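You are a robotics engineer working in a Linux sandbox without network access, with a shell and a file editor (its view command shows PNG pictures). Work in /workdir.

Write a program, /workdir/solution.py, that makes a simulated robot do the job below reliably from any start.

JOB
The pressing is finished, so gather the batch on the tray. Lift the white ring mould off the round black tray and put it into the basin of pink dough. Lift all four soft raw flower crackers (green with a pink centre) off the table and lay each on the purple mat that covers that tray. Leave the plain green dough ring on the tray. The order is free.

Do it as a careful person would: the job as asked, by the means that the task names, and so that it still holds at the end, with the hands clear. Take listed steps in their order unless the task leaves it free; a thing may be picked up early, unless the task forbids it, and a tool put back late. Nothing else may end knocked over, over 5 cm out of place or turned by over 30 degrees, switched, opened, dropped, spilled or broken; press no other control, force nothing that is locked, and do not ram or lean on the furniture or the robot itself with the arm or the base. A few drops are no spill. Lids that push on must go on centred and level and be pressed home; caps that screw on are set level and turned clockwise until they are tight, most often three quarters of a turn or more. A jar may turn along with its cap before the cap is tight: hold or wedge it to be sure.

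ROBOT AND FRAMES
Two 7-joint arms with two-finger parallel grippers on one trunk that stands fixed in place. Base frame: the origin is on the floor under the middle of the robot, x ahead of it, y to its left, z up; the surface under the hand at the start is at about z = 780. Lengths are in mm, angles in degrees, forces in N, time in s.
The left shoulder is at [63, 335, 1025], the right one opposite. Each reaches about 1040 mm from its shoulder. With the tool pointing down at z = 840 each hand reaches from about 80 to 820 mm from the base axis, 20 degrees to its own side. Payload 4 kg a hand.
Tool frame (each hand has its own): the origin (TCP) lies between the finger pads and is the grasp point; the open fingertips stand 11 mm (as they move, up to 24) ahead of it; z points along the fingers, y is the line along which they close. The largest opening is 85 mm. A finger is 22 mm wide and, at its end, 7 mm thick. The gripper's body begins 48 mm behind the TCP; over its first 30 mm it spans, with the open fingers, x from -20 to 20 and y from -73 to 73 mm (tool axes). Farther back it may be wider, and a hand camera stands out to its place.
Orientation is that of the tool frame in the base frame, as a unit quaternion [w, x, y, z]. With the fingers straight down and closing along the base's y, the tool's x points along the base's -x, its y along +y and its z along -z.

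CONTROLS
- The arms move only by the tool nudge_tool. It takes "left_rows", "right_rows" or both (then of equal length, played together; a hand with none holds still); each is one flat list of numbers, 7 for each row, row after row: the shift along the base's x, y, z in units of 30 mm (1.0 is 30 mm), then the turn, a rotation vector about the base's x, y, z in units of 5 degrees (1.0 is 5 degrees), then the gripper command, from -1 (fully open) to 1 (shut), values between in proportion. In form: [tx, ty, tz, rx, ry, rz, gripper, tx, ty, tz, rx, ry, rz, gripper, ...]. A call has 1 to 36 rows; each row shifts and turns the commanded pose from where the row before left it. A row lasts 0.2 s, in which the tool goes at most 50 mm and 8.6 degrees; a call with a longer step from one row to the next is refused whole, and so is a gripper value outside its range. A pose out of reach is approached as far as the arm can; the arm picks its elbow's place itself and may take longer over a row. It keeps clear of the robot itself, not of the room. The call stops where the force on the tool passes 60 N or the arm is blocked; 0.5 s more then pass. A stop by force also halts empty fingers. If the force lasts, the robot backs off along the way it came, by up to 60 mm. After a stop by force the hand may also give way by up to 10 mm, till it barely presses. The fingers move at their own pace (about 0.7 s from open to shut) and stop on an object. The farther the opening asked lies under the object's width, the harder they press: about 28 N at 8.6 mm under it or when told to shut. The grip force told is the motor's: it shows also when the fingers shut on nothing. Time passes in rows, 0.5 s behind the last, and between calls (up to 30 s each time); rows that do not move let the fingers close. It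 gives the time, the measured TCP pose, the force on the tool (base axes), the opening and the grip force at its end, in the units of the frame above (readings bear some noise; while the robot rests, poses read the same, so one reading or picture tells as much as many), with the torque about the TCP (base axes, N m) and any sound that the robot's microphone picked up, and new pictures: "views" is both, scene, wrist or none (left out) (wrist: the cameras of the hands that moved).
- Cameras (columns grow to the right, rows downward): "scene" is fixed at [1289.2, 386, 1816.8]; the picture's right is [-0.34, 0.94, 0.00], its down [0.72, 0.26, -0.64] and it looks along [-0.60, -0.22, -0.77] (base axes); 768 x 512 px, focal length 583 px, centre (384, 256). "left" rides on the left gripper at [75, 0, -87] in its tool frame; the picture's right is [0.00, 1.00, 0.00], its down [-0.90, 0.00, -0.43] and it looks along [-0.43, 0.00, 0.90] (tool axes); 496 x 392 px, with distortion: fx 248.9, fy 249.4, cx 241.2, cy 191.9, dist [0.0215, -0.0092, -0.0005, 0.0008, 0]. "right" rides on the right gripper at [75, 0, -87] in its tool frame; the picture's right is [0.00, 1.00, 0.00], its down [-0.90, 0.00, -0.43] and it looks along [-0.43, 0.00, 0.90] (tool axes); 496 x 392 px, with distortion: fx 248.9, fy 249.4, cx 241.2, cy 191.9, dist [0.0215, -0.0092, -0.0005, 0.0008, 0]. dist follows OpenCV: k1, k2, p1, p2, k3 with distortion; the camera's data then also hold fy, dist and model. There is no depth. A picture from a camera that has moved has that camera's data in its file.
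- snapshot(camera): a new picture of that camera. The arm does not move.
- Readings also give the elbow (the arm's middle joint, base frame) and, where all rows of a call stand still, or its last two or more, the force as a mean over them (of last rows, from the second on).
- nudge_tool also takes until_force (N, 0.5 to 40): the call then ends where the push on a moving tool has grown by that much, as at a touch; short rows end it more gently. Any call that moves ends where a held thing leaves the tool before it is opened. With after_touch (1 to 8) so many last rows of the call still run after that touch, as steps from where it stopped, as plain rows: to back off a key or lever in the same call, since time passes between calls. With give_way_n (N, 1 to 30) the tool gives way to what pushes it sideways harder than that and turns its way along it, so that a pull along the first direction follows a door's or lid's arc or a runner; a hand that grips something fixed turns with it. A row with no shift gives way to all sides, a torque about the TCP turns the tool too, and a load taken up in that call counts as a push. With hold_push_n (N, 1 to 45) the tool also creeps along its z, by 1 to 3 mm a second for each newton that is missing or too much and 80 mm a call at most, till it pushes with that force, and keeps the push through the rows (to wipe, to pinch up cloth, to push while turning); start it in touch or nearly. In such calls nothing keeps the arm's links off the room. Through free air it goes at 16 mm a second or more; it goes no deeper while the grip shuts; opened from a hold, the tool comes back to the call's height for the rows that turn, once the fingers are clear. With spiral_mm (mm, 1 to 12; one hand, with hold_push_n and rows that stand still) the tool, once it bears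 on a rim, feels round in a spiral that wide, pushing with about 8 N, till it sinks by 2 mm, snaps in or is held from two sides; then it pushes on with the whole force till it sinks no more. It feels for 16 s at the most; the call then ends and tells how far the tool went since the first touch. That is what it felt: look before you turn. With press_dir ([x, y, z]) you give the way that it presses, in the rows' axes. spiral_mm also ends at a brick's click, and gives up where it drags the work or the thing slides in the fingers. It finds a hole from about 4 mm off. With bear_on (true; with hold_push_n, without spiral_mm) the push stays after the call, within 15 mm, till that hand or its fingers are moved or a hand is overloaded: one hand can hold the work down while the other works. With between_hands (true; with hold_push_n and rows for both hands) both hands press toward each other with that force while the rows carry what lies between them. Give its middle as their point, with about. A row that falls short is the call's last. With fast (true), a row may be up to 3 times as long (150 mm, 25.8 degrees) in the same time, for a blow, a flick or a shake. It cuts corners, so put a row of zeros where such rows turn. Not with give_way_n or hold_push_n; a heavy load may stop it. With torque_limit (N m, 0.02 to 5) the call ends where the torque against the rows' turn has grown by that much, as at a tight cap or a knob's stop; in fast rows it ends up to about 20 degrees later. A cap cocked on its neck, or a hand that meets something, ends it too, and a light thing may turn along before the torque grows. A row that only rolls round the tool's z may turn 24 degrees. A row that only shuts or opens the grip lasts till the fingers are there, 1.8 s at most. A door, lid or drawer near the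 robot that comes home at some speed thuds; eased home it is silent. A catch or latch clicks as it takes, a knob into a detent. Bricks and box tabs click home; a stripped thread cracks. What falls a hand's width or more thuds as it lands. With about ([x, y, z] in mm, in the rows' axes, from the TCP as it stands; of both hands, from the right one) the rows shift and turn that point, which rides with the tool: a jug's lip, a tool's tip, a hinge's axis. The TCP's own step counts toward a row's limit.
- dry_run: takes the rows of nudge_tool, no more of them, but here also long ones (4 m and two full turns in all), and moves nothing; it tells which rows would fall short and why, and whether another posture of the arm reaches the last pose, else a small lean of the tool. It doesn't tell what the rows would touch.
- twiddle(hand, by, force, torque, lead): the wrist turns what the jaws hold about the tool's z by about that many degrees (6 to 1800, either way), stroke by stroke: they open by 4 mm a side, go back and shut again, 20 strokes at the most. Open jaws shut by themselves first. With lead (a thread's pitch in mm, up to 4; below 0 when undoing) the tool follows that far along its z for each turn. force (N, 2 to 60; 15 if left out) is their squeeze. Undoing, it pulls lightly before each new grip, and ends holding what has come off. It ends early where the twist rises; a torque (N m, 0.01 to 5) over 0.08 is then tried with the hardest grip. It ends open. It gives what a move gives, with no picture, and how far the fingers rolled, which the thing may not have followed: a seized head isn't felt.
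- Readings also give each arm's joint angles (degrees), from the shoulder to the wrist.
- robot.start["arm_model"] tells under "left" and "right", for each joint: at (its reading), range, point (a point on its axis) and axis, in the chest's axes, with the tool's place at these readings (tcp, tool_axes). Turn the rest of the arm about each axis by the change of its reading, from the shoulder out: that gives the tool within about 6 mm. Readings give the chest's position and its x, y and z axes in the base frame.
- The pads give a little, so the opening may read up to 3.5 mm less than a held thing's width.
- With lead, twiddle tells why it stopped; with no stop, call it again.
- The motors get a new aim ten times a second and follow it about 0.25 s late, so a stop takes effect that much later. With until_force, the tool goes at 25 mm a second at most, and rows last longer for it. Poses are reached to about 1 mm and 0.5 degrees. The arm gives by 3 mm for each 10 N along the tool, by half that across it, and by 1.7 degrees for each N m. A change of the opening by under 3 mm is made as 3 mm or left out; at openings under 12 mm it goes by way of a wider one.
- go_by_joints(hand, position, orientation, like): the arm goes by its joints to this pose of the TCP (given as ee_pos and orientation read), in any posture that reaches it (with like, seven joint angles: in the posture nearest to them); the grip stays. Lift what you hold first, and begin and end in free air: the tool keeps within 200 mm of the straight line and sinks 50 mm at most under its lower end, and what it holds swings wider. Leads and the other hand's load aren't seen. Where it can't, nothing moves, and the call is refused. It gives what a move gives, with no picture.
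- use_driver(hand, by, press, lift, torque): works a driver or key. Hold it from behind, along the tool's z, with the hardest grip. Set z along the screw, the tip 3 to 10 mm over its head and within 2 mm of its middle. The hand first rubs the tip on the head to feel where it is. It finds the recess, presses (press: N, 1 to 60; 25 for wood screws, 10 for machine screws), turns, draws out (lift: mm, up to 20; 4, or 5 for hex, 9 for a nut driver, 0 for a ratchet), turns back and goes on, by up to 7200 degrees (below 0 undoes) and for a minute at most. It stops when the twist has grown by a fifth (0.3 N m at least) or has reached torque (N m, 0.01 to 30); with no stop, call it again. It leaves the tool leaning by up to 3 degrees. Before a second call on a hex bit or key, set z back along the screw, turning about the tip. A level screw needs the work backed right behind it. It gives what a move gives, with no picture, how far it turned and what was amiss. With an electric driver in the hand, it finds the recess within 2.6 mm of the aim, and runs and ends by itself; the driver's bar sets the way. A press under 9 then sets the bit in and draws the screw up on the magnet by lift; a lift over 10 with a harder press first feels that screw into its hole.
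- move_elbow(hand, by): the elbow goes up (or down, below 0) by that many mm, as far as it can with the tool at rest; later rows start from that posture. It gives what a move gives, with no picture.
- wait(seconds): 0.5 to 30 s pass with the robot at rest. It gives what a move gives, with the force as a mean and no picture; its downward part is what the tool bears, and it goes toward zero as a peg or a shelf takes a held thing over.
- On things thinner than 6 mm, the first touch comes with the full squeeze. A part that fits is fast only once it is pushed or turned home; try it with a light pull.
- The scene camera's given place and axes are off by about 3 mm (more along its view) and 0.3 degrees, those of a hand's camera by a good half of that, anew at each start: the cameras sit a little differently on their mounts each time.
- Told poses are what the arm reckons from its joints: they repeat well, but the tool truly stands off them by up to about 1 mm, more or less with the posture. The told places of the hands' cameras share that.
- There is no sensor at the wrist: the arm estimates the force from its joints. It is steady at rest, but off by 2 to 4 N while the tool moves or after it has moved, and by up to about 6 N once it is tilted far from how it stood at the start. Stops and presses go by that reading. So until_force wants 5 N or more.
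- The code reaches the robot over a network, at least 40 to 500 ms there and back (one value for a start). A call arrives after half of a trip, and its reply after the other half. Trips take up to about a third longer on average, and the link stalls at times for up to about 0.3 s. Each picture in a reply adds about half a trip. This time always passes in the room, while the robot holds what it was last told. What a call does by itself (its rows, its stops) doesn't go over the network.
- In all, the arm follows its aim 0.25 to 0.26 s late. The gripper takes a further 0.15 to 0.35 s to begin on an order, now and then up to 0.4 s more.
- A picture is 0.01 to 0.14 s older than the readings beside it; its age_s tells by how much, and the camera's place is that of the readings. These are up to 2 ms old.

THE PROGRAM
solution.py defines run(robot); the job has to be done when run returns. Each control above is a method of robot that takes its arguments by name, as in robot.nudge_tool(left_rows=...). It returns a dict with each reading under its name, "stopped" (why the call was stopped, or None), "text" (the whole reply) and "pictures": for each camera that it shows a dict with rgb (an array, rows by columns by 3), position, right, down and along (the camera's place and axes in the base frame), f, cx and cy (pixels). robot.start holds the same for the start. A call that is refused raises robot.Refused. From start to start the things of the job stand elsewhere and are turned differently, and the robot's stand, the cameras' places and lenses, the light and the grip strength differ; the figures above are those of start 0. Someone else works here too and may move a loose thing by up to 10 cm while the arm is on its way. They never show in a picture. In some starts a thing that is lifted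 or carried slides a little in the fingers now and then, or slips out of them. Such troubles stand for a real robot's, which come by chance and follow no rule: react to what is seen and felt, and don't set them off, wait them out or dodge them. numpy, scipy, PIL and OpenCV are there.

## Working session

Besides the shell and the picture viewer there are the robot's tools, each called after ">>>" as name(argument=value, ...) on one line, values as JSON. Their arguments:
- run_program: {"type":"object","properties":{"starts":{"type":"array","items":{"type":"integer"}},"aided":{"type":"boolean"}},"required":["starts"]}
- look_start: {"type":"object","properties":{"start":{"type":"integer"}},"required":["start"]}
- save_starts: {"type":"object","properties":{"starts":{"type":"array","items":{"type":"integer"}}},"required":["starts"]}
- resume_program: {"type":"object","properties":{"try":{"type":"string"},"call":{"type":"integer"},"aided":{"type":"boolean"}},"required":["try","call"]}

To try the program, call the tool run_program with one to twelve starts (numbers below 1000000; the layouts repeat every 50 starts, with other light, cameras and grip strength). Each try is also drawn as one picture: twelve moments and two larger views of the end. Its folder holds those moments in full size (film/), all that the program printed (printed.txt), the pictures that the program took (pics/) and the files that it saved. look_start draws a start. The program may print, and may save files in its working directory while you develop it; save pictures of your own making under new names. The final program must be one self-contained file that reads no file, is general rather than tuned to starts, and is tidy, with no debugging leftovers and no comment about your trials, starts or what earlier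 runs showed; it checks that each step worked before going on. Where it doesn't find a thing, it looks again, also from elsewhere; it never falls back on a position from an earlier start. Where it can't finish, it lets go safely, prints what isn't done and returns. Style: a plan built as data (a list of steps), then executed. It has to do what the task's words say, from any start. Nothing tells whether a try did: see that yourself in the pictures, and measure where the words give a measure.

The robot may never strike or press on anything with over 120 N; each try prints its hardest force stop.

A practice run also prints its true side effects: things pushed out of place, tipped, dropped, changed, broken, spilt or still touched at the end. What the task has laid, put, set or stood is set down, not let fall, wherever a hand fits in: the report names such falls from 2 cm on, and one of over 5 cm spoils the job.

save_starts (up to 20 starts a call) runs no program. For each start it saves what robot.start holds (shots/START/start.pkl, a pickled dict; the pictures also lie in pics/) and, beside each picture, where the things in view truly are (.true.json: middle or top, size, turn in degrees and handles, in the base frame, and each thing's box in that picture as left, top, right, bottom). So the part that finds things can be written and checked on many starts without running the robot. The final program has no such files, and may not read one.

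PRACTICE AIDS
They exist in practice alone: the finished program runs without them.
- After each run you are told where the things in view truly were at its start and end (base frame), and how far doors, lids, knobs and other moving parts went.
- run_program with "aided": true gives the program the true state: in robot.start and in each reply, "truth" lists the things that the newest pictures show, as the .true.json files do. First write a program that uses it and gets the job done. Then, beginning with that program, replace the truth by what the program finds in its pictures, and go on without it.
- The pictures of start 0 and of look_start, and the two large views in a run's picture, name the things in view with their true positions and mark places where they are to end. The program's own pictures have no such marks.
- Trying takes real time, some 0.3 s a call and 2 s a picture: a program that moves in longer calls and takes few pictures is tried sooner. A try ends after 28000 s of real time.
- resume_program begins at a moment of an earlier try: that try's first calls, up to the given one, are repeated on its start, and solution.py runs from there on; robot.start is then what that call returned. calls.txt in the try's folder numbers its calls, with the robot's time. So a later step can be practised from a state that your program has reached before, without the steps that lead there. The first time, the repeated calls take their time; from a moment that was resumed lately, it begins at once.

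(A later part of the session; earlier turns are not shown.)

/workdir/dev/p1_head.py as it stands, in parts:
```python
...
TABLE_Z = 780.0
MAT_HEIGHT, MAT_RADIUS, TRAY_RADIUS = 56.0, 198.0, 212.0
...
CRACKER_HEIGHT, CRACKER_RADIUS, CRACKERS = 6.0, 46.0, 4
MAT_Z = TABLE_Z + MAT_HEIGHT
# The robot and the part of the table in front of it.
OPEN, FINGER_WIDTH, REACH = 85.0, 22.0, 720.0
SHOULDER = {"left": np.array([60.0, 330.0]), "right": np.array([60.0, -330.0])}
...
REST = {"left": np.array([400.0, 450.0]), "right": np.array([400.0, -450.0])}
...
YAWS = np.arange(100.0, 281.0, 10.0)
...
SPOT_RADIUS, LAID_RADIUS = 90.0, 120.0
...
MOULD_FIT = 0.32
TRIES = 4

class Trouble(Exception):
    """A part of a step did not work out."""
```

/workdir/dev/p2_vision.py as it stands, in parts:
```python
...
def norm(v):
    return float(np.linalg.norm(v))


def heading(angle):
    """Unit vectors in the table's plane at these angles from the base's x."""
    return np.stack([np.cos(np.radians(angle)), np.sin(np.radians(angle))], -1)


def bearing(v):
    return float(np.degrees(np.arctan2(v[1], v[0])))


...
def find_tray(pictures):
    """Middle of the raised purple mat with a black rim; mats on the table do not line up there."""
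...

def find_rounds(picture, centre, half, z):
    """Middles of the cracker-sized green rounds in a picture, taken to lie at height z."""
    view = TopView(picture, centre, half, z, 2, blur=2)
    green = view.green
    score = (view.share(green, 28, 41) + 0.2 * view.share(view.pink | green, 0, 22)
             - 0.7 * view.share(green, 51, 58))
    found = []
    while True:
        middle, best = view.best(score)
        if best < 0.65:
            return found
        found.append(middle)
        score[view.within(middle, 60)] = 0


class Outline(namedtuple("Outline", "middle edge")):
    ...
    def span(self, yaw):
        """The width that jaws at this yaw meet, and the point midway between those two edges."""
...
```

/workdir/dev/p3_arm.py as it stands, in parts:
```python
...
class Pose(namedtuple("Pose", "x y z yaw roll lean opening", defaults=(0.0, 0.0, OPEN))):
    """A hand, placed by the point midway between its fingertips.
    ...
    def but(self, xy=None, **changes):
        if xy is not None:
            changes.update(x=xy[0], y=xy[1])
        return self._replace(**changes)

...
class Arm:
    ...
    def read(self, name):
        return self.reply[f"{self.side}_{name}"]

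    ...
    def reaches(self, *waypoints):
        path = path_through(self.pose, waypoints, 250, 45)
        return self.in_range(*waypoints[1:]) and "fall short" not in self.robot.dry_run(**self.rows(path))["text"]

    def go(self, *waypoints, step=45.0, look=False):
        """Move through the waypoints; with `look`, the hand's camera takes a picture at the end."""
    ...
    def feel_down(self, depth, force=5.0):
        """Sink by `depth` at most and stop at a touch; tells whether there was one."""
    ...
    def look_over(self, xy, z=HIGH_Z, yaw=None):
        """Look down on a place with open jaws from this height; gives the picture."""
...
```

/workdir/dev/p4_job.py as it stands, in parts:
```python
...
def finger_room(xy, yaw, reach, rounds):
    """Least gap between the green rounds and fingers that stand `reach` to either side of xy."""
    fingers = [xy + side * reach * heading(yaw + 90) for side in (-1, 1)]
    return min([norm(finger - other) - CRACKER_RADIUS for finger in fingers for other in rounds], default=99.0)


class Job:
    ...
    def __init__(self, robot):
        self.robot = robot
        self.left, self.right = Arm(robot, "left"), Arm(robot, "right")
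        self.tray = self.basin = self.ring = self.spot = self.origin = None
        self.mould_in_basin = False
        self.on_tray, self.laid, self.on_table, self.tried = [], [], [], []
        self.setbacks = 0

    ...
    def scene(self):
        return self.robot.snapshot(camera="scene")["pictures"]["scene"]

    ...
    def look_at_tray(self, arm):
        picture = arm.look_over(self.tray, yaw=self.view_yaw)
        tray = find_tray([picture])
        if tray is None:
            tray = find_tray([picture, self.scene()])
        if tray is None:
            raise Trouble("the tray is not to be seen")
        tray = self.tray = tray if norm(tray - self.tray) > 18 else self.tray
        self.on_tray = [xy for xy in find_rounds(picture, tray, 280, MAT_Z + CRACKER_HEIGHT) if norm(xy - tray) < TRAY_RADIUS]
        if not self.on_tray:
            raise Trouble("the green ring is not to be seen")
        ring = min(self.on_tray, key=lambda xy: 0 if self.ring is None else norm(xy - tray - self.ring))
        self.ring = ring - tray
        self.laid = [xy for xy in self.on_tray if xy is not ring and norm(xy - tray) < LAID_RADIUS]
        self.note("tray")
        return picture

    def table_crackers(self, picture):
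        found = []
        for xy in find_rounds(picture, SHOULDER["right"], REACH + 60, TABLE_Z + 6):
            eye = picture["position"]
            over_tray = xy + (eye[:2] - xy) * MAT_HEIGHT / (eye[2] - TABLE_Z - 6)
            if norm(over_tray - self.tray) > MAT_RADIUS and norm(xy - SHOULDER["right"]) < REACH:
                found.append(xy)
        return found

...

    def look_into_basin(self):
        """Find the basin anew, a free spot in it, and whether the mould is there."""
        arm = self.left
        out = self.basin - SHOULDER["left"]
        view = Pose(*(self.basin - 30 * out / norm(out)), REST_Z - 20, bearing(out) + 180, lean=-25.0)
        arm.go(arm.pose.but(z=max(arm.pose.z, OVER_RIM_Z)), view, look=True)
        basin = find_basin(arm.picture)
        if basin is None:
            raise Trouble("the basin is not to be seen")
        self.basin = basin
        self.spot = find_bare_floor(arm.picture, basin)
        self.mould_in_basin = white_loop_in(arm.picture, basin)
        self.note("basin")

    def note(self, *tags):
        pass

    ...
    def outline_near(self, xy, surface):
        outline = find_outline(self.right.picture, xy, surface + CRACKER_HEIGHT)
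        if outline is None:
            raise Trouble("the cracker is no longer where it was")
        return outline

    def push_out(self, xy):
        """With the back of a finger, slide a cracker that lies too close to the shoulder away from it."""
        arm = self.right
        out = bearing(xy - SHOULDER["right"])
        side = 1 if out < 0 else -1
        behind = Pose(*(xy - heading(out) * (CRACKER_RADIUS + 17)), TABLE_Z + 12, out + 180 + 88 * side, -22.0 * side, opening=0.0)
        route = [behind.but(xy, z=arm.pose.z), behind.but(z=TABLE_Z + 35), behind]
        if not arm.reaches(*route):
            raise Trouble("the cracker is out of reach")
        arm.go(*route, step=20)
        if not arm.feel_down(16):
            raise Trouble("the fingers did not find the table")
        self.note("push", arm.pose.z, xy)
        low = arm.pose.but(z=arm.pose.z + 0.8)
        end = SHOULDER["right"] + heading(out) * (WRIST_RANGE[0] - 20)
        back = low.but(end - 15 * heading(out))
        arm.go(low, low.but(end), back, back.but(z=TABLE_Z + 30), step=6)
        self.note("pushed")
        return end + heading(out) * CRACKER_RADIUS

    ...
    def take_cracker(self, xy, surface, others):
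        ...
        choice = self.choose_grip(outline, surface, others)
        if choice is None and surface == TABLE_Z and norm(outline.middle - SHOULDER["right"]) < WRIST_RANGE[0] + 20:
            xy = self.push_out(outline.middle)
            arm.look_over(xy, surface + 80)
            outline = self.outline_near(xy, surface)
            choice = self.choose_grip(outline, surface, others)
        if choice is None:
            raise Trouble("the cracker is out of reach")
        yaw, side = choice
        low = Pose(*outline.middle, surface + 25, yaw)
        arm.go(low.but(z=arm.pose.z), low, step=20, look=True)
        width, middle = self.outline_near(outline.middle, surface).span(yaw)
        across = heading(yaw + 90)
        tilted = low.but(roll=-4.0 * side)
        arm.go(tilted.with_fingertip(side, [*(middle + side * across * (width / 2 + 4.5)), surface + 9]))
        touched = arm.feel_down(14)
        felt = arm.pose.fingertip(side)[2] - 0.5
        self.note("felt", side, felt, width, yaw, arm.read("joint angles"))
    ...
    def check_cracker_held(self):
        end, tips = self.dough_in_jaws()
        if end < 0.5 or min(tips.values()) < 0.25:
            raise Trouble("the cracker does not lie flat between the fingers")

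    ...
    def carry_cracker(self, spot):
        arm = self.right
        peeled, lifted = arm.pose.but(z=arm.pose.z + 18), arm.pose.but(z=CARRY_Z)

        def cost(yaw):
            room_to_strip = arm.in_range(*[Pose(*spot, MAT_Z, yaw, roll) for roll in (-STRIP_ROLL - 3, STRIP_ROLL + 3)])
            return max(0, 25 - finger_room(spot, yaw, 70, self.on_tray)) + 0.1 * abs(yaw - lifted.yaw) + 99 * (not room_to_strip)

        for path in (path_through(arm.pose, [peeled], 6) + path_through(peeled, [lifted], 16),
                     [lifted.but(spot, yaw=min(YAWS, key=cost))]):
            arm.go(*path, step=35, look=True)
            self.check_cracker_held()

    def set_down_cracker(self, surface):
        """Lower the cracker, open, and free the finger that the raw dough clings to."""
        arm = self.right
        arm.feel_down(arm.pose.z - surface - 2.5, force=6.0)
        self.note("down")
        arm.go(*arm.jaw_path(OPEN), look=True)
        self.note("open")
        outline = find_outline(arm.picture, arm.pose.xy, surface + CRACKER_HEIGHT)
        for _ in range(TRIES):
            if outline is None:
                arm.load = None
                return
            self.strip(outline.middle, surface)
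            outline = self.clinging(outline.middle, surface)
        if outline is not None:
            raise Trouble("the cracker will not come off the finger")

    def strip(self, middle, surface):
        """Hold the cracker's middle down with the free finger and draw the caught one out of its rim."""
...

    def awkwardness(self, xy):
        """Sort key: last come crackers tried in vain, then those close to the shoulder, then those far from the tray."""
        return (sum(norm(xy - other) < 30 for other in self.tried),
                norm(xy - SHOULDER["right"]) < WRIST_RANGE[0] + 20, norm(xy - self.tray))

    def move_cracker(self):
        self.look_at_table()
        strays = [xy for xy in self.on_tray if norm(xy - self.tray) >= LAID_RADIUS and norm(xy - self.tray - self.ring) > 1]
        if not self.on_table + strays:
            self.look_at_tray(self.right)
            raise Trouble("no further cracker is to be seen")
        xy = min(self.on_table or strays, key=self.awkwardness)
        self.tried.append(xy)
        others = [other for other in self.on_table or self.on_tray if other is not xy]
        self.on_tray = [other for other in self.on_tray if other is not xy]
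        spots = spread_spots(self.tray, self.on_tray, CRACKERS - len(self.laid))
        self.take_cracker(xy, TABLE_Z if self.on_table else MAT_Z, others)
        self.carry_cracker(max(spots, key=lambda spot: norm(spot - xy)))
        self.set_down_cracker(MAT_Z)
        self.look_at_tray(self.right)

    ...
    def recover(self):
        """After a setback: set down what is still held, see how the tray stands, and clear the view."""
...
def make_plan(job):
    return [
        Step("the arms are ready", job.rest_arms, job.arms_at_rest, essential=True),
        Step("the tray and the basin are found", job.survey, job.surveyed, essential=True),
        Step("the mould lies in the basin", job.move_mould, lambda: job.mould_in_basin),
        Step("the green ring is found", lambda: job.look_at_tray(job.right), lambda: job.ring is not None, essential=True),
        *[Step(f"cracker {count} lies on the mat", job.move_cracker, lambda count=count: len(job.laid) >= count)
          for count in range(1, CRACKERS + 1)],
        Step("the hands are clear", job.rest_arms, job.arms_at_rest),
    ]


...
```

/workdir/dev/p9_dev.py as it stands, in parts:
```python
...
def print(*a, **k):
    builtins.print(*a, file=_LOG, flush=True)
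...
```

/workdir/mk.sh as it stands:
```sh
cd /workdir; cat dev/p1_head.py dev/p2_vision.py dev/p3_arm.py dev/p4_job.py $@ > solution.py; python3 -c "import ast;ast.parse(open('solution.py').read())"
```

View /workdir/v/a1.png

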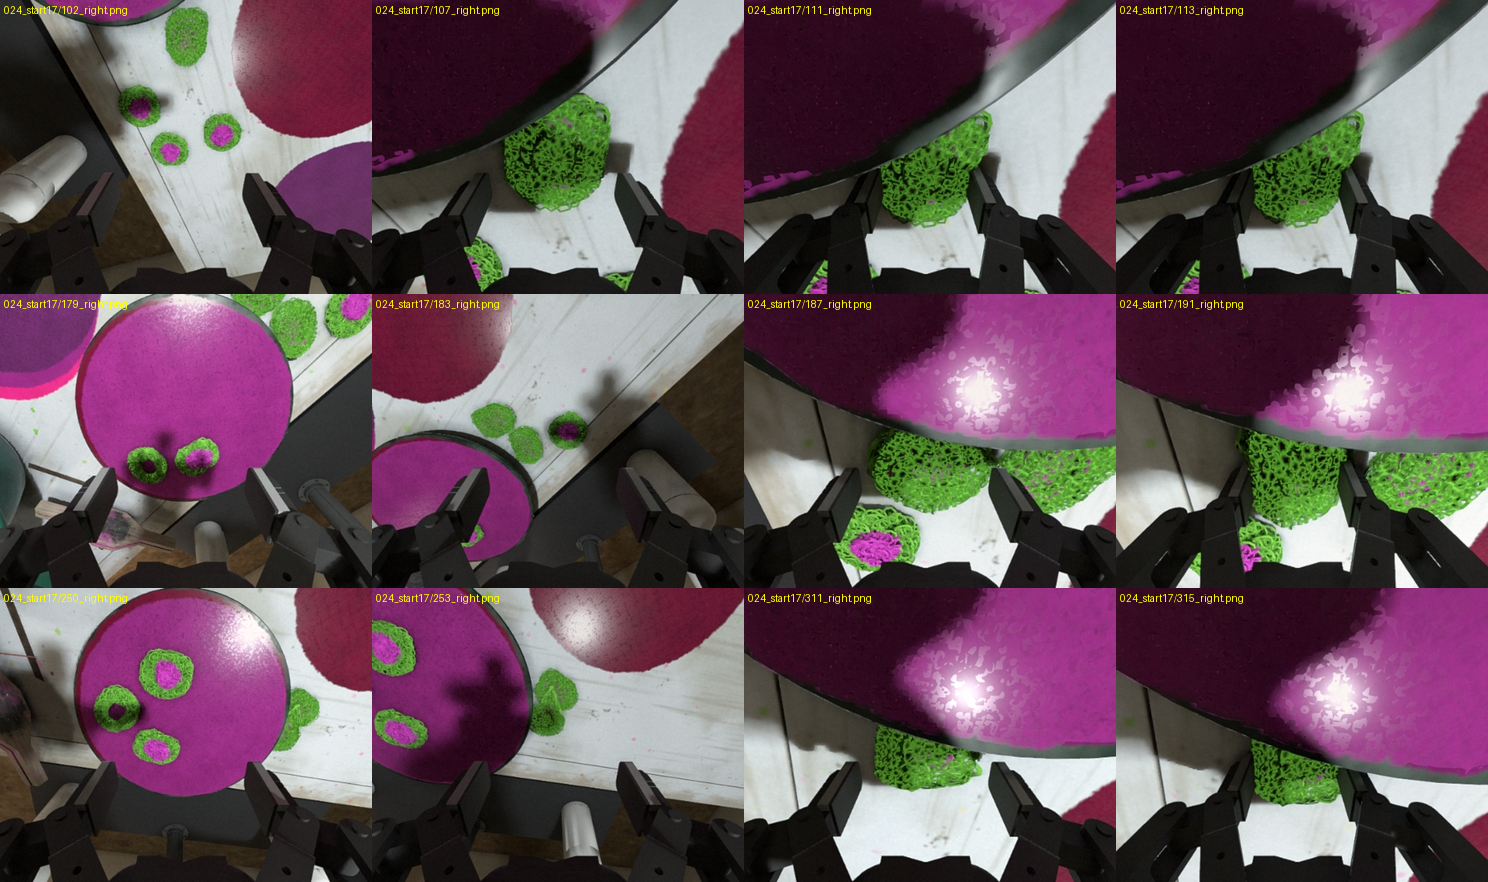

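```bash
cd /workdir && python3 - <<'E'
def sub(path, old, new):
    s=open(path).read(); assert s.count(old)==1,(s.count(old),old); open(path,'w').write(s.replace(old,new))
V='dev/p2_vision.py'; J='dev/p4_job.py'; H='dev/p1_head.py'
sub(V,'def find_rounds(picture, centre, half, z):\n    """Middles of the cracker-sized green rounds in a picture, taken to lie at height z."""',
      'def find_rounds(picture, centre, half, z, least=0.65):\n    """Middles of the cracker-sized green rounds in a picture, taken to lie at height z; the best fit comes first."""')
sub(V,'if best < 0.65:','if best < least:')
s=open(J).read()
a=s.index("    def table_crackers"); b=s.index("    def look_into_basin")
s=s[:a]+'''    def table_crackers(self, picture, least=0.65):
        found = []
        for xy in find_rounds(picture, SHOULDER["right"], REACH + 60, TABLE_Z + CRACKER_HEIGHT, least):
            eye = picture["position"]
            over_tray = xy + (eye[:2] - xy) * MAT_HEIGHT / (eye[2] - TABLE_Z - CRACKER_HEIGHT)
            if norm(over_tray - self.tray) > MAT_RADIUS and norm(xy - SHOULDER["right"]) < REACH:
                found.append(xy)
        return found

    def look_at_table(self):
        """Find the crackers on the table with the hand's camera, led by the scene camera."""
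        guesses = self.on_table or self.table_crackers(self.scene()) or [REST["right"]]
        beside_tray = self.tray + (TRAY_RADIUS + 60) * heading(bearing(REST["right"] - self.tray))
        for place in [np.mean(guesses, 0), *guesses, beside_tray]:
            self.on_table = self.table_crackers(self.right.look_over(place, yaw=self.view_yaw))
            if self.on_table:
                return
        if not self.strays:
            self.on_table = self.table_crackers(self.right.picture, least=0.25)[:1]

'''+s[b:]
a=s.index("    def push_out"); b=s.index("        yaw, side = choice")
s=s[:a]+'''    def push(self, xy, way, distance):
        """Slide a cracker along the table with the back of a finger; gives its new place."""
        arm = self.right
        side = 1 if way < 0 else -1
        behind = Pose(*(xy - heading(way) * (CRACKER_RADIUS + 17)), TABLE_Z + 12, way + 180 + 88 * side, -22.0 * side, opening=0.0)
        route = [behind.but(xy, z=arm.pose.z), behind.but(z=TABLE_Z + 35), behind]
        if not arm.reaches(*route):
            raise Trouble("the cracker is out of reach")
        arm.go(*route, step=20)
        if not arm.feel_down(16):
            raise Trouble("the fingers did not find the table")
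        self.note("push", arm.pose.z, xy, way)
        low = arm.pose.but(z=arm.pose.z + 0.8)
        end = xy + heading(way) * (distance - CRACKER_RADIUS)
        back = low.but(end - 15 * heading(way))
        arm.go(low, low.but(end), back, back.but(z=TABLE_Z + 30), step=6)
        self.note("pushed")
        return xy + heading(way) * distance

    def make_room(self, xy):
        """Push a cracker away from the tray's rim or from the shoulder, where no hand fits round it."""
        from_tray, from_shoulder = xy - self.tray, xy - SHOULDER["right"]
        if norm(from_tray) < TRAY_RADIUS + 80:
            angle = bearing(from_tray)
            beside_rim = self.tray + heading(angle) * max(norm(from_tray), TRAY_RADIUS + 33)
            return self.push(beside_rim, angle + (90 if angle < -75 else -90), 150)
        if norm(from_shoulder) < NEAREST:
            return self.push(xy, bearing(from_shoulder), NEAREST + 6 - norm(from_shoulder))
        raise Trouble("the cracker is out of reach")

    def choose_grip(self, outline, surface, others):
        """The best yaw for the jaws and the side of the finger that comes down first, if any is in reach."""
        arm = self.right
        earlier = [(yaw, side) for xy, yaw, side in self.grips_tried if norm(xy - outline.middle) < 30]

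        def cost(grip):
            yaw, side = grip
            width, middle = outline.span(yaw)
            across = heading(yaw + 90)
            hand = middle + np.array([75 * across, -75 * across, -45 * heading(yaw), 15 * heading(yaw)])
            rim_gap = min((np.linalg.norm(hand - self.tray, axis=1) - TRAY_RADIUS) * (1 if surface < MAT_Z else -1))
            repeats = sum(side == old_side and abs(yaw - old_yaw) < 25 for old_yaw, old_side in earlier)
            return (width + max(0, 8 - finger_room(middle + 4 * side * across, yaw, 50, others))
                    + 3 * max(0, 25 - rim_gap) + 6 * repeats + 0.005 * abs(yaw - arm.pose.yaw))

        grips = sorted(((yaw, side) for yaw in YAWS for side in (1, -1)), key=cost)
        worst = cost(grips[0]) + 2 + 5 * (self.tries_at(outline.middle) > 1)
        for yaw, side in grips:
            low = Pose(*outline.middle, surface, yaw)
            if cost((yaw, side)) < worst and arm.reaches(low.but(z=arm.pose.z), low.but(roll=-4.0 * side), low):
                self.grips_tried.append((outline.middle, yaw, side))
                return yaw, side
        return None

    def plan_grip(self, xy, surface, others):
        """Look at the cracker from close by, making room round it if need be; gives its outline and the grip."""
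        if surface < MAT_Z and norm(xy - self.tray) < TRAY_RADIUS + 45:
            xy = self.make_room(xy)
        for may_push in (surface < MAT_Z, False):
            self.right.look_over(xy, surface + 80)
            outline = self.outline_near(xy, surface)
            grip = self.choose_grip(outline, surface, others)
            if grip is not None:
                return outline, grip
            if not may_push:
                raise Trouble("the cracker is out of reach")
            xy = self.make_room(outline.middle)

    def take_cracker(self, xy, surface, others):
        """Squeeze the cracker's rim from two sides with the fingertips on the surface."""
        arm = self.right
        outline, (yaw, side) = self.plan_grip(xy, surface, others)
'''+s[b+len("        yaw, side = choice\n"):]
a=s.index("    def awkwardness"); b=s.index("        others = [other for other")
s=s[:a]+'''    def tries_at(self, xy):
        return sum(norm(xy - other) < 30 for other in self.places_tried)

    def awkwardness(self, xy):
        """Sort key: crackers that were tried in vain or that lie cramped go last; otherwise the nearest go first."""
        cramped = norm(xy - SHOULDER["right"]) < NEAREST or norm(xy - self.tray) < TRAY_RADIUS + 45
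        return max(1, self.tries_at(xy)), cramped, norm(xy - self.tray)

    def move_cracker(self):
        self.look_at_table()
        if not self.on_table + self.strays:
            raise Trouble("no further cracker is to be seen")
        xy = min(self.on_table or self.strays, key=self.awkwardness)
        self.places_tried.append(xy)
'''+s[b:]
open(J,'w').write(s)
sub(J,'''        self.on_tray, self.laid, self.on_table, self.tried = [], [], [], []''','''        self.on_tray, self.laid, self.strays, self.on_table = [], [], [], []
        self.places_tried, self.grips_tried = [], []''')
sub(J,'''        self.laid = [xy for xy in self.on_tray if xy is not ring and norm(xy - tray) < LAID_RADIUS]
''','''        crackers = [xy for xy in self.on_tray if xy is not ring]
        self.laid = [xy for xy in crackers if norm(xy - tray) < LAID_RADIUS]
        self.strays = [xy for xy in crackers if norm(xy - tray) >= LAID_RADIUS]
''')
sub(J,'''if norm(xy - tray) < TRAY_RADIUS]''','''if norm(xy - tray) < MAT_RADIUS + 5]''')
sub(H,'''OPEN, FINGER_WIDTH, REACH = 85.0, 22.0, 720.0''','''OPEN, FINGER_WIDTH, NEAREST, REACH = 85.0, 22.0, 270.0, 720.0''')
sub(H,'TRIES = 4','TRIES = 5')
E
cat > dev/p8_cfg.py <<'E'
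DROPS = {"mould": 0, "cracker": 2}; DROP_SEED = 1; DROP_RANGE = (170, 260)
_mp = make_plan
def make_plan(job):
    return [s for s in _mp(job) if "mould" not in s.goal]
E
sh mk.sh dev/p9_dev.py dev/p8_cfg.py dev/p8_drop.py; sed -n '/def move_cracker/,/the hands/p' dev/p4_job.py
```

```text
    def move_cracker(self):
        self.look_at_table()
        if not self.on_table + self.strays:
            raise Trouble("no further cracker is to be seen")
        xy = min(self.on_table or self.strays, key=self.awkwardness)
        self.places_tried.append(xy)
        others = [other for other in self.on_table or self.on_tray if other is not xy]
        self.on_tray = [other for other in self.on_tray if other is not xy]
        spots = spread_spots(self.tray, self.on_tray, CRACKERS - len(self.laid))
        self.take_cracker(xy, TABLE_Z if self.on_table else MAT_Z, others)
        self.carry_cracker(max(spots, key=lambda spot: norm(spot - xy)))
        self.set_down_cracker(MAT_Z)
        self.look_at_tray(self.right)

    # ---- the hands
```

```bash
cd /workdir && python3 - <<'E'
def sub(path, old, new):
    s=open(path).read(); assert s.count(old)==1,(s.count(old),old); open(path,'w').write(s.replace(old,new))
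V='dev/p2_vision.py'; J='dev/p4_job.py'; H='dev/p1_head.py'
sub(J,'''            arm.go(*path, step=35, look=True)
            self.check_cracker_held()
''','''            arm.go(*path, step=35, look=True)
            self.check_cracker_held()
        tray = find_tray([self.scene()])
        self.note("traynow", None if tray is None else tray - self.tray)
        if tray is not None and norm(tray - self.tray) > 30:
            arm.go(arm.pose.but(spot + tray - self.tray), step=35, look=True)
            self.tray = tray
            self.check_cracker_held()
''')
sub(J,'''    for _ in range(TRIES):
        try:
            step.action()
        except (Trouble, job.robot.Refused) as trouble:
            print(f"Setback before {step.goal}: {trouble}")
            job.recover()
        if step.check():
            return True
    return False
''','''    for _ in range(TRIES):
        if step.check():
            break
        try:
            step.action()
        except (Trouble, job.robot.Refused) as trouble:
            print(f"Setback before {step.goal}: {trouble}")
            job.recover()
    return step.check()
''')
E
sh mk.sh dev/p9_dev.py dev/p8_cfg.py dev/p8_drop.py
```

```text
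(no output)
```

>>> run_program(starts=[15,17,18,19,4,6], aided=true)

```text
start 15: the program ran to its end; ended at 474 s after 179 calls; force stops 0; side effects: mould is still touched; raw is still touched; picture: runs/025_start15/film.png
truly, at the start (base frame, mm): ring mould middle [360.0, -49.0, 843.0], turned 18.0 degrees; pink dough basin middle [734.0, 450.0, 863.0], turned -90.0 degrees; raw flower cracker middle [302.0, -335.0, 784.0]; round tray top top [399.0, 8.0, 832.0], turned -90.0 degrees; raw flower cracker middle [311.0, -449.0, 784.0]; raw flower cracker middle [435.0, -306.0, 785.0]; raw flower cracker middle [450.0, -449.0, 784.0]; net mat middle [403.0, 12.0, 833.0], its own corners [[261.0, 158.0, 833.0], [270.0, -144.0, 833.0], [545.0, -134.0, 833.0], [535.0, 166.0, 833.0]], 100% lying open; net mat middle [398.0, 8.0, 834.0], its own corners [[268.0, 157.0, 834.0], [246.0, -124.0, 834.0], [528.0, -142.0, 834.0], [533.0, 154.0, 834.0]], 100% lying open; net mat middle [390.0, 3.0, 835.0], its own corners [[250.0, 143.0, 835.0], [252.0, -135.0, 835.0], [512.0, -151.0, 835.0], [529.0, 142.0, 835.0]], 100% lying open; round footed tray middle [399.0, 8.0, 806.0], turned -90.0 degrees; green dough ring middle [386.0, 142.0, 839.0]
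truly, at the end (base frame, mm): ring mould middle [398.0, -450.0, 1126.0], turned 83.0 degrees; pink dough basin middle [734.0, 450.0, 863.0], turned -90.0 degrees; raw flower cracker middle [404.0, -89.0, 842.0]; round tray top top [399.0, 8.0, 832.0], turned -90.0 degrees; raw flower cracker middle [470.0, 55.0, 840.0]; raw flower cracker middle [313.0, 59.0, 841.0]; raw flower cracker middle [399.0, -448.0, 1130.0]; green dough paddle middle [316.0, 626.0, 932.0], turned 121.0 degrees; pink dough plunger middle [342.0, 409.0, 815.0], turned 16.0 degrees; pink dough press middle [338.0, 422.0, 813.0], turned 16.0 degrees; pink dough paddle middle [602.0, 437.0, 893.0], turned 29.0 degrees; bamboo stick middle [449.0, 401.0, 782.0], turned -86.0 degrees; packing strap offcut middle [512.0, 336.0, 780.0], its own corners [[415.0, 319.0, 780.0], [409.0, 302.0, 780.0], [614.0, 355.0, 780.0], [610.0, 369.0, 780.0]], 100% lying open; green dough middle [436.0, 711.0, 844.0]; green dough plunger middle [498.0, 779.0, 935.0], turned 103.0 degrees; green dough basin middle [426.0, 757.0, 863.0], turned -90.0 degrees

start 17: the program ran to its end; ended at 421 s after 199 calls; force stops 0; side effects: none; picture: runs/025_start17/film.png
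truly, at the start (base frame, mm): ring mould middle [510.0, 9.0, 842.0], turned 75.0 degrees; pink dough basin middle [734.0, 500.0, 863.0], turned -90.0 degrees; raw flower cracker middle [302.0, -285.0, 784.0]; round tray top top [399.0, 58.0, 832.0], turned -90.0 degrees; raw flower cracker middle [311.0, -399.0, 784.0]; raw flower cracker middle [435.0, -256.0, 785.0]; raw flower cracker middle [450.0, -399.0, 784.0]; net mat middle [398.0, 58.0, 834.0], its own corners [[268.0, 207.0, 834.0], [246.0, -74.0, 834.0], [528.0, -92.0, 834.0], [533.0, 204.0, 834.0]], 100% lying open; net mat middle [390.0, 53.0, 835.0], its own corners [[250.0, 193.0, 835.0], [252.0, -85.0, 835.0], [513.0, -101.0, 835.0], [529.0, 192.0, 835.0]], 100% lying open; net mat middle [403.0, 62.0, 833.0], its own corners [[261.0, 208.0, 833.0], [270.0, -94.0, 833.0], [545.0, -84.0, 833.0], [535.0, 216.0, 833.0]], 100% lying open; round footed tray middle [399.0, 58.0, 806.0], turned -90.0 degrees; green dough ring middle [386.0, 192.0, 839.0]
truly, at the end (base frame, mm): ring mould middle [526.0, 62.0, 855.0], turned 99.0 degrees; pink dough basin middle [734.0, 500.0, 863.0], turned -90.0 degrees; raw flower cracker middle [464.0, -7.0, 840.0]; round tray top top [400.0, 56.0, 832.0], turned -89.0 degrees; raw flower cracker middle [445.0, 103.0, 845.0]; raw flower cracker middle [408.0, -4.0, 844.0]; raw flower cracker middle [334.0, 62.0, 843.0]; pink dough plunger middle [342.0, 459.0, 815.0], turned 16.0 degrees; pink dough press middle [338.0, 472.0, 813.0], turned 16.0 degrees; green dough paddle middle [316.0, 676.0, 932.0], turned 121.0 degrees; pink dough paddle middle [602.0, 487.0, 893.0], turned 29.0 degrees; bamboo stick middle [449.0, 451.0, 782.0], turned -86.0 degrees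; packing strap offcut middle [512.0, 386.0, 780.0], its own corners [[415.0, 369.0, 780.0], [409.0, 352.0, 780.0], [614.0, 405.0, 780.0], [610.0, 419.0, 780.0]], 100% lying open; green dough ring middle [347.0, 178.0, 839.0]; pink dough middle [674.0, 484.0, 806.0]; green dough middle [436.0, 761.0, 844.0]

start 18: the program ran to its end; ended at 609 s after 275 calls; force stops 0; side effects: none; picture: runs/025_start18/film.png
truly, at the start (base frame, mm): ring mould middle [299.0, -42.0, 844.0], turned 28.0 degrees; pink dough basin middle [734.0, 450.0, 863.0], turned -90.0 degrees; raw flower cracker middle [302.0, -335.0, 784.0]; round tray top top [399.0, 8.0, 832.0], turned -90.0 degrees; raw flower cracker middle [311.0, -449.0, 784.0]; raw flower cracker middle [435.0, -306.0, 785.0]; raw flower cracker middle [450.0, -449.0, 784.0]; net mat middle [390.0, 3.0, 836.0], its own corners [[250.0, 142.0, 835.0], [252.0, -134.0, 835.0], [512.0, -151.0, 835.0], [529.0, 142.0, 835.0]], 100% lying open; net mat middle [398.0, 8.0, 834.0], its own corners [[268.0, 157.0, 834.0], [246.0, -123.0, 834.0], [528.0, -142.0, 834.0], [533.0, 154.0, 834.0]], 100% lying open; net mat middle [403.0, 12.0, 833.0], its own corners [[261.0, 158.0, 833.0], [270.0, -144.0, 833.0], [545.0, -134.0, 833.0], [535.0, 166.0, 833.0]], 100% lying open; round footed tray middle [399.0, 8.0, 806.0], turned -90.0 degrees; green dough ring middle [386.0, 142.0, 839.0]
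truly, at the end (base frame, mm): ring mould middle [288.0, -21.0, 841.0], turned 29.0 degrees; pink dough basin middle [734.0, 450.0, 863.0], turned -90.0 degrees; raw flower cracker middle [475.0, 51.0, 841.0]; round tray top top [399.0, 8.0, 832.0], turned -90.0 degrees; raw flower cracker middle [438.0, -186.0, 785.0]; raw flower cracker middle [347.0, -52.0, 848.0]; raw flower cracker middle [320.0, 65.0, 842.0]; green dough paddle middle [316.0, 626.0, 932.0], turned 121.0 degrees; pink dough plunger middle [342.0, 409.0, 815.0], turned 16.0 degrees; pink dough press middle [338.0, 422.0, 813.0], turned 16.0 degrees; pink dough paddle middle [602.0, 437.0, 893.0], turned 29.0 degrees; bamboo stick middle [449.0, 401.0, 782.0], turned -86.0 degrees; packing strap offcut middle [512.0, 336.0, 780.0], its own corners [[415.0, 319.0, 780.0], [409.0, 302.0, 780.0], [614.0, 355.0, 780.0], [610.0, 369.0, 780.0]], 100% lying open; green dough middle [436.0, 711.0, 844.0]; green dough plunger middle [498.0, 779.0, 935.0], turned 103.0 degrees; green dough basin middle [426.0, 757.0, 863.0], turned -90.0 degrees

start 19: the program ran to its end; ended at 562 s after 235 calls; force stops 0; side effects: mould is still touched; picture: runs/025_start19/film.png
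truly, at the start (base frame, mm): ring mould middle [372.0, -21.0, 843.0], turned -127.0 degrees; pink dough basin middle [734.0, 450.0, 863.0], turned -90.0 degrees; raw flower cracker middle [302.0, -335.0, 784.0]; round tray top top [399.0, 8.0, 832.0], turned -90.0 degrees; raw flower cracker middle [311.0, -449.0, 784.0]; raw flower cracker middle [435.0, -306.0, 785.0]; raw flower cracker middle [450.0, -449.0, 784.0]; net mat middle [390.0, 3.0, 835.0], its own corners [[250.0, 143.0, 835.0], [252.0, -135.0, 835.0], [513.0, -151.0, 835.0], [529.0, 142.0, 835.0]], 100% lying open; net mat middle [398.0, 8.0, 834.0], its own corners [[268.0, 157.0, 834.0], [246.0, -124.0, 834.0], [528.0, -142.0, 834.0], [533.0, 154.0, 834.0]], 100% lying open; net mat middle [403.0, 12.0, 833.0], its own corners [[261.0, 158.0, 833.0], [270.0, -144.0, 833.0], [545.0, -134.0, 833.0], [535.0, 166.0, 833.0]], 100% lying open; round footed tray middle [399.0, 8.0, 806.0], turned -90.0 degrees; green dough ring middle [386.0, 142.0, 839.0]
truly, at the end (base frame, mm): ring mould middle [-32.0, 152.0, 749.0], turned -72.0 degrees; pink dough basin middle [734.0, 450.0, 863.0], turned -90.0 degrees; raw flower cracker middle [324.0, -17.0, 842.0]; round tray top top [399.0, 8.0, 832.0], turned -90.0 degrees; raw flower cracker middle [436.0, -72.0, 840.0]; raw flower cracker middle [479.0, 53.0, 842.0]; raw flower cracker middle [444.0, -206.0, 785.0]; green dough paddle middle [316.0, 626.0, 932.0], turned 121.0 degrees; pink dough plunger middle [342.0, 409.0, 815.0], turned 16.0 degrees; pink dough press middle [338.0, 422.0, 813.0], turned 16.0 degrees; pink dough paddle middle [602.0, 437.0, 893.0], turned 29.0 degrees; bamboo stick middle [449.0, 401.0, 782.0], turned -86.0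 degrees; packing strap offcut middle [512.0, 336.0, 780.0], its own corners [[415.0, 319.0, 780.0], [409.0, 302.0, 780.0], [614.0, 355.0, 780.0], [610.0, 369.0, 780.0]], 100% lying open; green dough middle [436.0, 711.0, 844.0]; green dough plunger middle [498.0, 779.0, 935.0], turned 103.0 degrees; green dough basin middle [426.0, 757.0, 863.0], turned -90.0 degrees

start 4: the program ran to its end; ended at 487 s after 222 calls; force stops 0; side effects: none; picture: runs/025_start4/film.png
truly, at the start (base frame, mm): ring mould middle [244.0, 35.0, 842.0], turned 169.0 degrees; pink dough basin middle [684.0, 500.0, 863.0], turned -90.0 degrees; raw flower cracker middle [252.0, -285.0, 784.0]; round tray top top [349.0, 58.0, 832.0], turned -90.0 degrees; raw flower cracker middle [261.0, -399.0, 784.0]; raw flower cracker middle [385.0, -256.0, 785.0]; raw flower cracker middle [400.0, -399.0, 784.0]; net mat middle [348.0, 58.0, 834.0], its own corners [[218.0, 207.0, 834.0], [196.0, -74.0, 834.0], [478.0, -92.0, 834.0], [483.0, 204.0, 834.0]], 100% lying open; net mat middle [353.0, 62.0, 833.0], its own corners [[211.0, 208.0, 833.0], [220.0, -94.0, 833.0], [495.0, -84.0, 833.0], [485.0, 216.0, 833.0]], 100% lying open; net mat middle [340.0, 53.0, 835.0], its own corners [[200.0, 193.0, 835.0], [202.0, -85.0, 835.0], [462.0, -101.0, 835.0], [479.0, 192.0, 835.0]], 100% lying open; round footed tray middle [349.0, 58.0, 806.0], turned -90.0 degrees; green dough ring middle [336.0, 192.0, 839.0]
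truly, at the end (base frame, mm): ring mould middle [235.0, 38.0, 844.0], turned 167.0 degrees; pink dough basin middle [684.0, 500.0, 863.0], turned -90.0 degrees; raw flower cracker middle [427.0, -142.0, 816.0]; round tray top top [349.0, 58.0, 832.0], turned -90.0 degrees; raw flower cracker middle [421.0, 95.0, 840.0]; raw flower cracker middle [391.0, -9.0, 842.0]; raw flower cracker middle [267.0, 100.0, 850.0]; pink dough paddle middle [552.0, 487.0, 893.0], turned 29.0 degrees; pink dough plunger middle [292.0, 459.0, 815.0], turned 16.0 degrees; pink dough press middle [288.0, 472.0, 813.0], turned 16.0 degrees; green dough paddle middle [266.0, 676.0, 932.0], turned 121.0 degrees; bamboo stick middle [399.0, 451.0, 782.0], turned -86.0 degrees; packing strap offcut middle [462.0, 386.0, 780.0], its own corners [[365.0, 369.0, 780.0], [359.0, 352.0, 780.0], [564.0, 405.0, 780.0], [560.0, 419.0, 780.0]], 100% lying open; pink dough middle [624.0, 484.0, 806.0]; green dough ring middle [334.0, 192.0, 839.0]; green dough middle [386.0, 761.0, 844.0]

start 6: the program ran to its end; ended at 802 s after 365 calls; force stops 0; side effects: tray was pushed out of place; mat was pushed out of place; mat was pushed out of place; picture: runs/025_start6/film.png
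truly, at the start (base frame, mm): ring mould middle [540.0, -31.0, 844.0], turned -5.0 degrees; pink dough basin middle [784.0, 500.0, 863.0], turned -90.0 degrees; raw flower cracker middle [352.0, -285.0, 784.0]; round tray top top [449.0, 58.0, 832.0], turned -90.0 degrees; raw flower cracker middle [361.0, -399.0, 784.0]; raw flower cracker middle [485.0, -256.0, 785.0]; raw flower cracker middle [500.0, -399.0, 784.0]; net mat middle [440.0, 53.0, 836.0], its own corners [[300.0, 193.0, 835.0], [302.0, -85.0, 835.0], [562.0, -101.0, 837.0], [579.0, 192.0, 835.0]], 100% lying open; net mat middle [448.0, 58.0, 834.0], its own corners [[318.0, 207.0, 834.0], [296.0, -74.0, 834.0], [578.0, -92.0, 834.0], [583.0, 204.0, 834.0]], 100% lying open; net mat middle [453.0, 62.0, 833.0], its own corners [[311.0, 208.0, 833.0], [320.0, -94.0, 833.0], [595.0, -84.0, 833.0], [585.0, 216.0, 833.0]], 100% lying open; round footed tray middle [449.0, 58.0, 806.0], turned -90.0 degrees; green dough ring middle [436.0, 192.0, 839.0]
truly, at the end (base frame, mm): ring mould middle [666.0, -138.0, 791.0], turned -106.0 degrees; pink dough basin middle [784.0, 500.0, 863.0], turned -90.0 degrees; raw flower cracker middle [440.0, -36.0, 841.0]; round tray top top [358.0, 163.0, 833.0], turned -109.0 degrees; raw flower cracker middle [463.0, 128.0, 842.0]; raw flower cracker middle [536.0, 105.0, 842.0]; raw flower cracker middle [384.0, 113.0, 844.0]; pink dough plunger middle [392.0, 459.0, 815.0], turned 16.0 degrees; pink dough press middle [388.0, 472.0, 813.0], turned 16.0 degrees; green dough paddle middle [366.0, 676.0, 932.0], turned 121.0 degrees; pink dough paddle middle [652.0, 487.0, 893.0], turned 29.0 degrees; bamboo stick middle [494.0, 494.0, 781.0], turned -89.0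 degrees; packing strap offcut middle [558.0, 402.0, 780.0], its own corners [[459.0, 407.0, 780.0], [449.0, 392.0, 780.0], [661.0, 397.0, 780.0], [661.0, 412.0, 780.0]], 100% lying open; green dough ring middle [374.0, 274.0, 784.0]; round footed tray middle [358.0, 163.0, 807.0], turned -109.0 degrees; green dough middle [486.0, 761.0, 844.0]
```

```bash
cd /workdir && for s in 6 18 19 4; do echo == $s; grep -v "^  jaws\|^  down\|^  open\|^  pressed\|^  drawn\|^  level\|^  strip\|^  raised\|^  tray \|^  felt\|emulated slip" runs/025_start$s/log.txt | cut -c1-150 | sed 's/\.0//g; s/Setback before//; s/lies on the mat//; s/; w.*|//' | awk '/traynow/{printf "%s %s %s %s; ", $4,$5,$6,$7; next} {print}' | uniq -c | cut -c6-; done
```

```text
== 6
 1 EMULATED drop at [ 447. -171.  861.] [[352, -285, 784], [361, -399, 784], [452, -167, 814], [500, -399, 784]]
 1 [16. 76.] z 858;  cracker 1 : the finger did not come down on the bare surface
 1 Setback while recovering: the right hand cannot look at [478. 204.]
 1 EMULATED drop at [443.   6. 861.] [[577, -41, 842], [361, -399, 784], [466, -1, 846], [500, -399, 784]]
 1 Setback while recovering: the right hand cannot look at [478. 204.]
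 1  cracker 1 : the right hand fell short of its goal
 6 Setback while recovering: the right hand fell short of its goal
 1 Setback while recovering: the right hand cannot look at [478. 204.]
 1 Setback while recovering: the right hand fell short of its goal
 1  cracker 2 : the right hand fell short of its goal
 1 Setback while recovering: the right hand fell short of its goal
 1 Setback while recovering: the right hand cannot look at [478. 204.]
 1  cracker 2 : the right hand fell short of its goal
 1 Setback while recovering: the right hand cannot look at [478. 204.]
 1  cracker 2 : the cracker is no longer where it was
 1 Setback while recovering: the right hand cannot look at [478. 204.]
 1   push     t 442 791.15 [560.9 -26.5] -160.22  z 802 top 828 rel 10.8 d -22 46
 1   pushed   t 450   z 806 top 835 rel -2.1 d -15 51
 1  cracker 2 : the finger did not come down on the bare surface
 1 Setback while recovering: the right hand cannot look at [478. 204.]
 1 [ -52. -132.] z; [-32. -72.] z 866;   push     t 582 781.20 [ 397.8 -196.7] 2.75  z 792 top 804 rel 10.8 d 35 -69
 1   pushed   t 591   z 790 top 802 rel -19.6 d 35 76
 1  cracker 3 : the cracker is no longer where it was
 1   push     t 627 783.27 [ 405.7 -168.7] -2.89  z 790 top 801 rel 6.7 d -5 64
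 1   pushed   t 636   z 790 top 798 rel -19.8 d -24 56
 1 [ 36. -16.] z;  cracker 4 : no further cracker is to be seen
 4  cracker 4 : no further cracker is to be seen
 1 Not done: cracker 4 
== 18
 1 EMULATED drop at [ 384. -182.  861.] [[302, -335, 784], [311, -449, 784], [380, -219, 787], [450, -449, 784]]
 1 [4. 0.] z 867; EMULATED drop at [ 392. -238.  861.] [[302, -335, 784], [412, -227, 803], [380, -219, 786], [319, 46, 841]]
 1   push     t 168 780.52 [ 371.7 -239.6] -6.17  z 786 top 793 rel 5.5 d -24 69
 1   pushed   t 177   z 791 top 812 rel -18.6 d -44 14
 1  cracker 2 : the cracker is no longer where it was
 1   push     t 204 780.60 [ 485.7 -224.8] -1593  z 793 top 803 rel 12.4 d 21 47
 1  cracker 2 : the right hand fell short of its goal
 1   push     t 238 780.49 [ 459.7 -233.1] 14.57  z 785 top 793 rel 4.5 d 45 -44
 1   pushed   t 247   z 802 top 815 rel -7.8 d 36 38
 1  cracker 2 : stopped in row 5 (right hand): the held thing left the tool; the commanded pose is now the measured one
 1   push     t 295 780.59 [ 298.  -326.4] 0.88  z 784 top 792 rel 3.4 d -10 -65
 1   pushed   t 300   z 784 top 792 rel -25.6 d -18 -57
 1 [-12. 0.] z 857; [4. 0.] z 866;   push     t 403 781.47 [ 520.6 -208.1] -149.98  z 785 top 793 rel 3.5 d 25 59
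 1   pushed   t 412   z 784 top 793 rel -25.8 d 39 -53
 1  cracker 4 : the cracker is no longer where it was
 1   push     t 446 780.28 [ 488.4 -202.1] -157.34  z 784 top 793 rel 3.7 d 12 75
 1  cracker 4 : the right hand fell short of its goal
 1   push     t 488 780.59 [ 389.5 -221. ] -14  z 784 top 793 rel 3.4 d -30 48
 1   pushed   t 497   z 785 top 794 rel -25.2 d -32 -41
 1  cracker 4 : the cracker is no longer where it was
 1   push     t 533 780.40 [ 439.3 -216.8] 10.65  z 785 top 794 rel 4.6 d 25 -71
 1   pushed   t 542   z 785 top 795 rel -25.1 d 44 23
 1  cracker 4 : the cracker is no longer where it was
 1   push     t 578 780.19 [ 502.6 -195.6] -153.68  z 785 top 795 rel 4.8 d 30 56
 1   pushed   t 587   z 785 top 794 rel -24.9 d 38 -33
 1  cracker 4 : the cracker is no longer where it was
 1 Not done: cracker 4 
== 19
 1 EMULATED drop at [ 406. -222.  861.] [[302, -335, 784], [311, -449, 784], [354, -271, 786], [450, -449, 784]]
 1 [4. 0.] z 856; EMULATED drop at [ 382. -204.  861.] [[302, -335, 784], [311, -449, 784], [485, 52, 842], [392, -210, 818]]
 1 [8. 0.] z 866;   push     t 237 781.37 [ 297.8 -328.8] 0.29  z 784 top 792 rel 2.6 d -8 -67
 1   pushed   t 242   z 784 top 793 rel -26.1 d -9 -60
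 1 [8. 0.] z 854; [0. 8.] z 868;   push     t 369 781.31 [ 379.7 -236.3] -4.29  z 816 top 854 rel 34.7 d -29 73
 1   pushed   t 378   z 816 top 850 rel 5.7 d -36 -6
 1  cracker 4 : the cracker is no longer where it was
 1   push     t 407 780.88 [ 461.5 -228.6] -164.97  z 816 top 851 rel 35.1 d 19 55
 1  cracker 4 : the right hand fell short of its goal
 1   push     t 453 781.45 [ 349.1 -232.1] -11.51  z 812 top 846 rel 30.5 d -19 74
 1   pushed   t 462   z 785 top 793 rel -24.4 d -41 24
 1  cracker 4 : the cracker is no longer where it was
 1   push     t 495 7810 [ 471.8 -225.6] -162.47  z 785 top 793 rel 4 d 8 63
 1  cracker 4 : the right hand fell short of its goal
 1   push     t 532 781.49 [ 362.2 -234.4] -8.41  z 785 top 793 rel 3.5 d -20 66
 1   pushed   t 541   z 785 top 793 rel -24.6 d -40 -13
 1  cracker 4 : the cracker is no longer where it was
 1 Not done: cracker 4 
== 4
 1 EMULATED drop at [ 333. -124.  861.] [[252, -285, 784], [261, -399, 784], [347, -121, 841], [400, -399, 784]]
 1 [12. 8.] z 868;   push     t 123 780.97 [ 246.5 -280.6] 14.85  z 784 top 792 rel 3 d -7 -66
 1   pushed   t 129   z 784 top 793 rel -25.7 d 5 -59
 1 EMULATED drop at [ 359. -140.  861.] [[365, -142, 847], [261, -399, 784], [347, -122, 840], [270, 96, 850]]
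 1   push     t 177 780.96 [ 270.9 -397.4] -17.73  z 784 top 793 rel 3 d 3 55
 1   pushed   t 182   z 784 top 793 rel -25.7 d 8 53
 1 [12. 8.] z 869;   push     t 238 780.87 [ 352.4 -189. ] 0.56  z 847 top 860 rel 66.1 d 60 -61
 1   pushed   t 247   z 816 top 853 rel 5.6 d 45 12
 1  cracker 3 : the cracker is no longer where it was
 1 [12. 8.] z 857;   push     t 323 780.36 [ 432.9 -174.6] -160.22  z 816 top 853 rel 35.6 d 32 59
 1  cracker 4 : the right hand fell short of its goal
 1   push     t 362 780.76 [ 436.8 -173.1] -159.25  z 816 top 853 rel 35.2 d 30 62
 1  cracker 4 : the right hand fell short of its goal
 1  cracker 4 : no further cracker is to be seen
 1   push     t 418 780.38 [ 432.9 -174.6] -160.22  z 816 top 853 rel 35.6 d 31 58
 1  cracker 4 : the right hand fell short of its goal
 1   push     t 460 780.88 [ 436.8 -173.1] -159.25  z 816 top 853 rel 35.1 d 31 62
 1  cracker 4 : the right hand fell short of its goal
 1 Not done: cracker 4 
```

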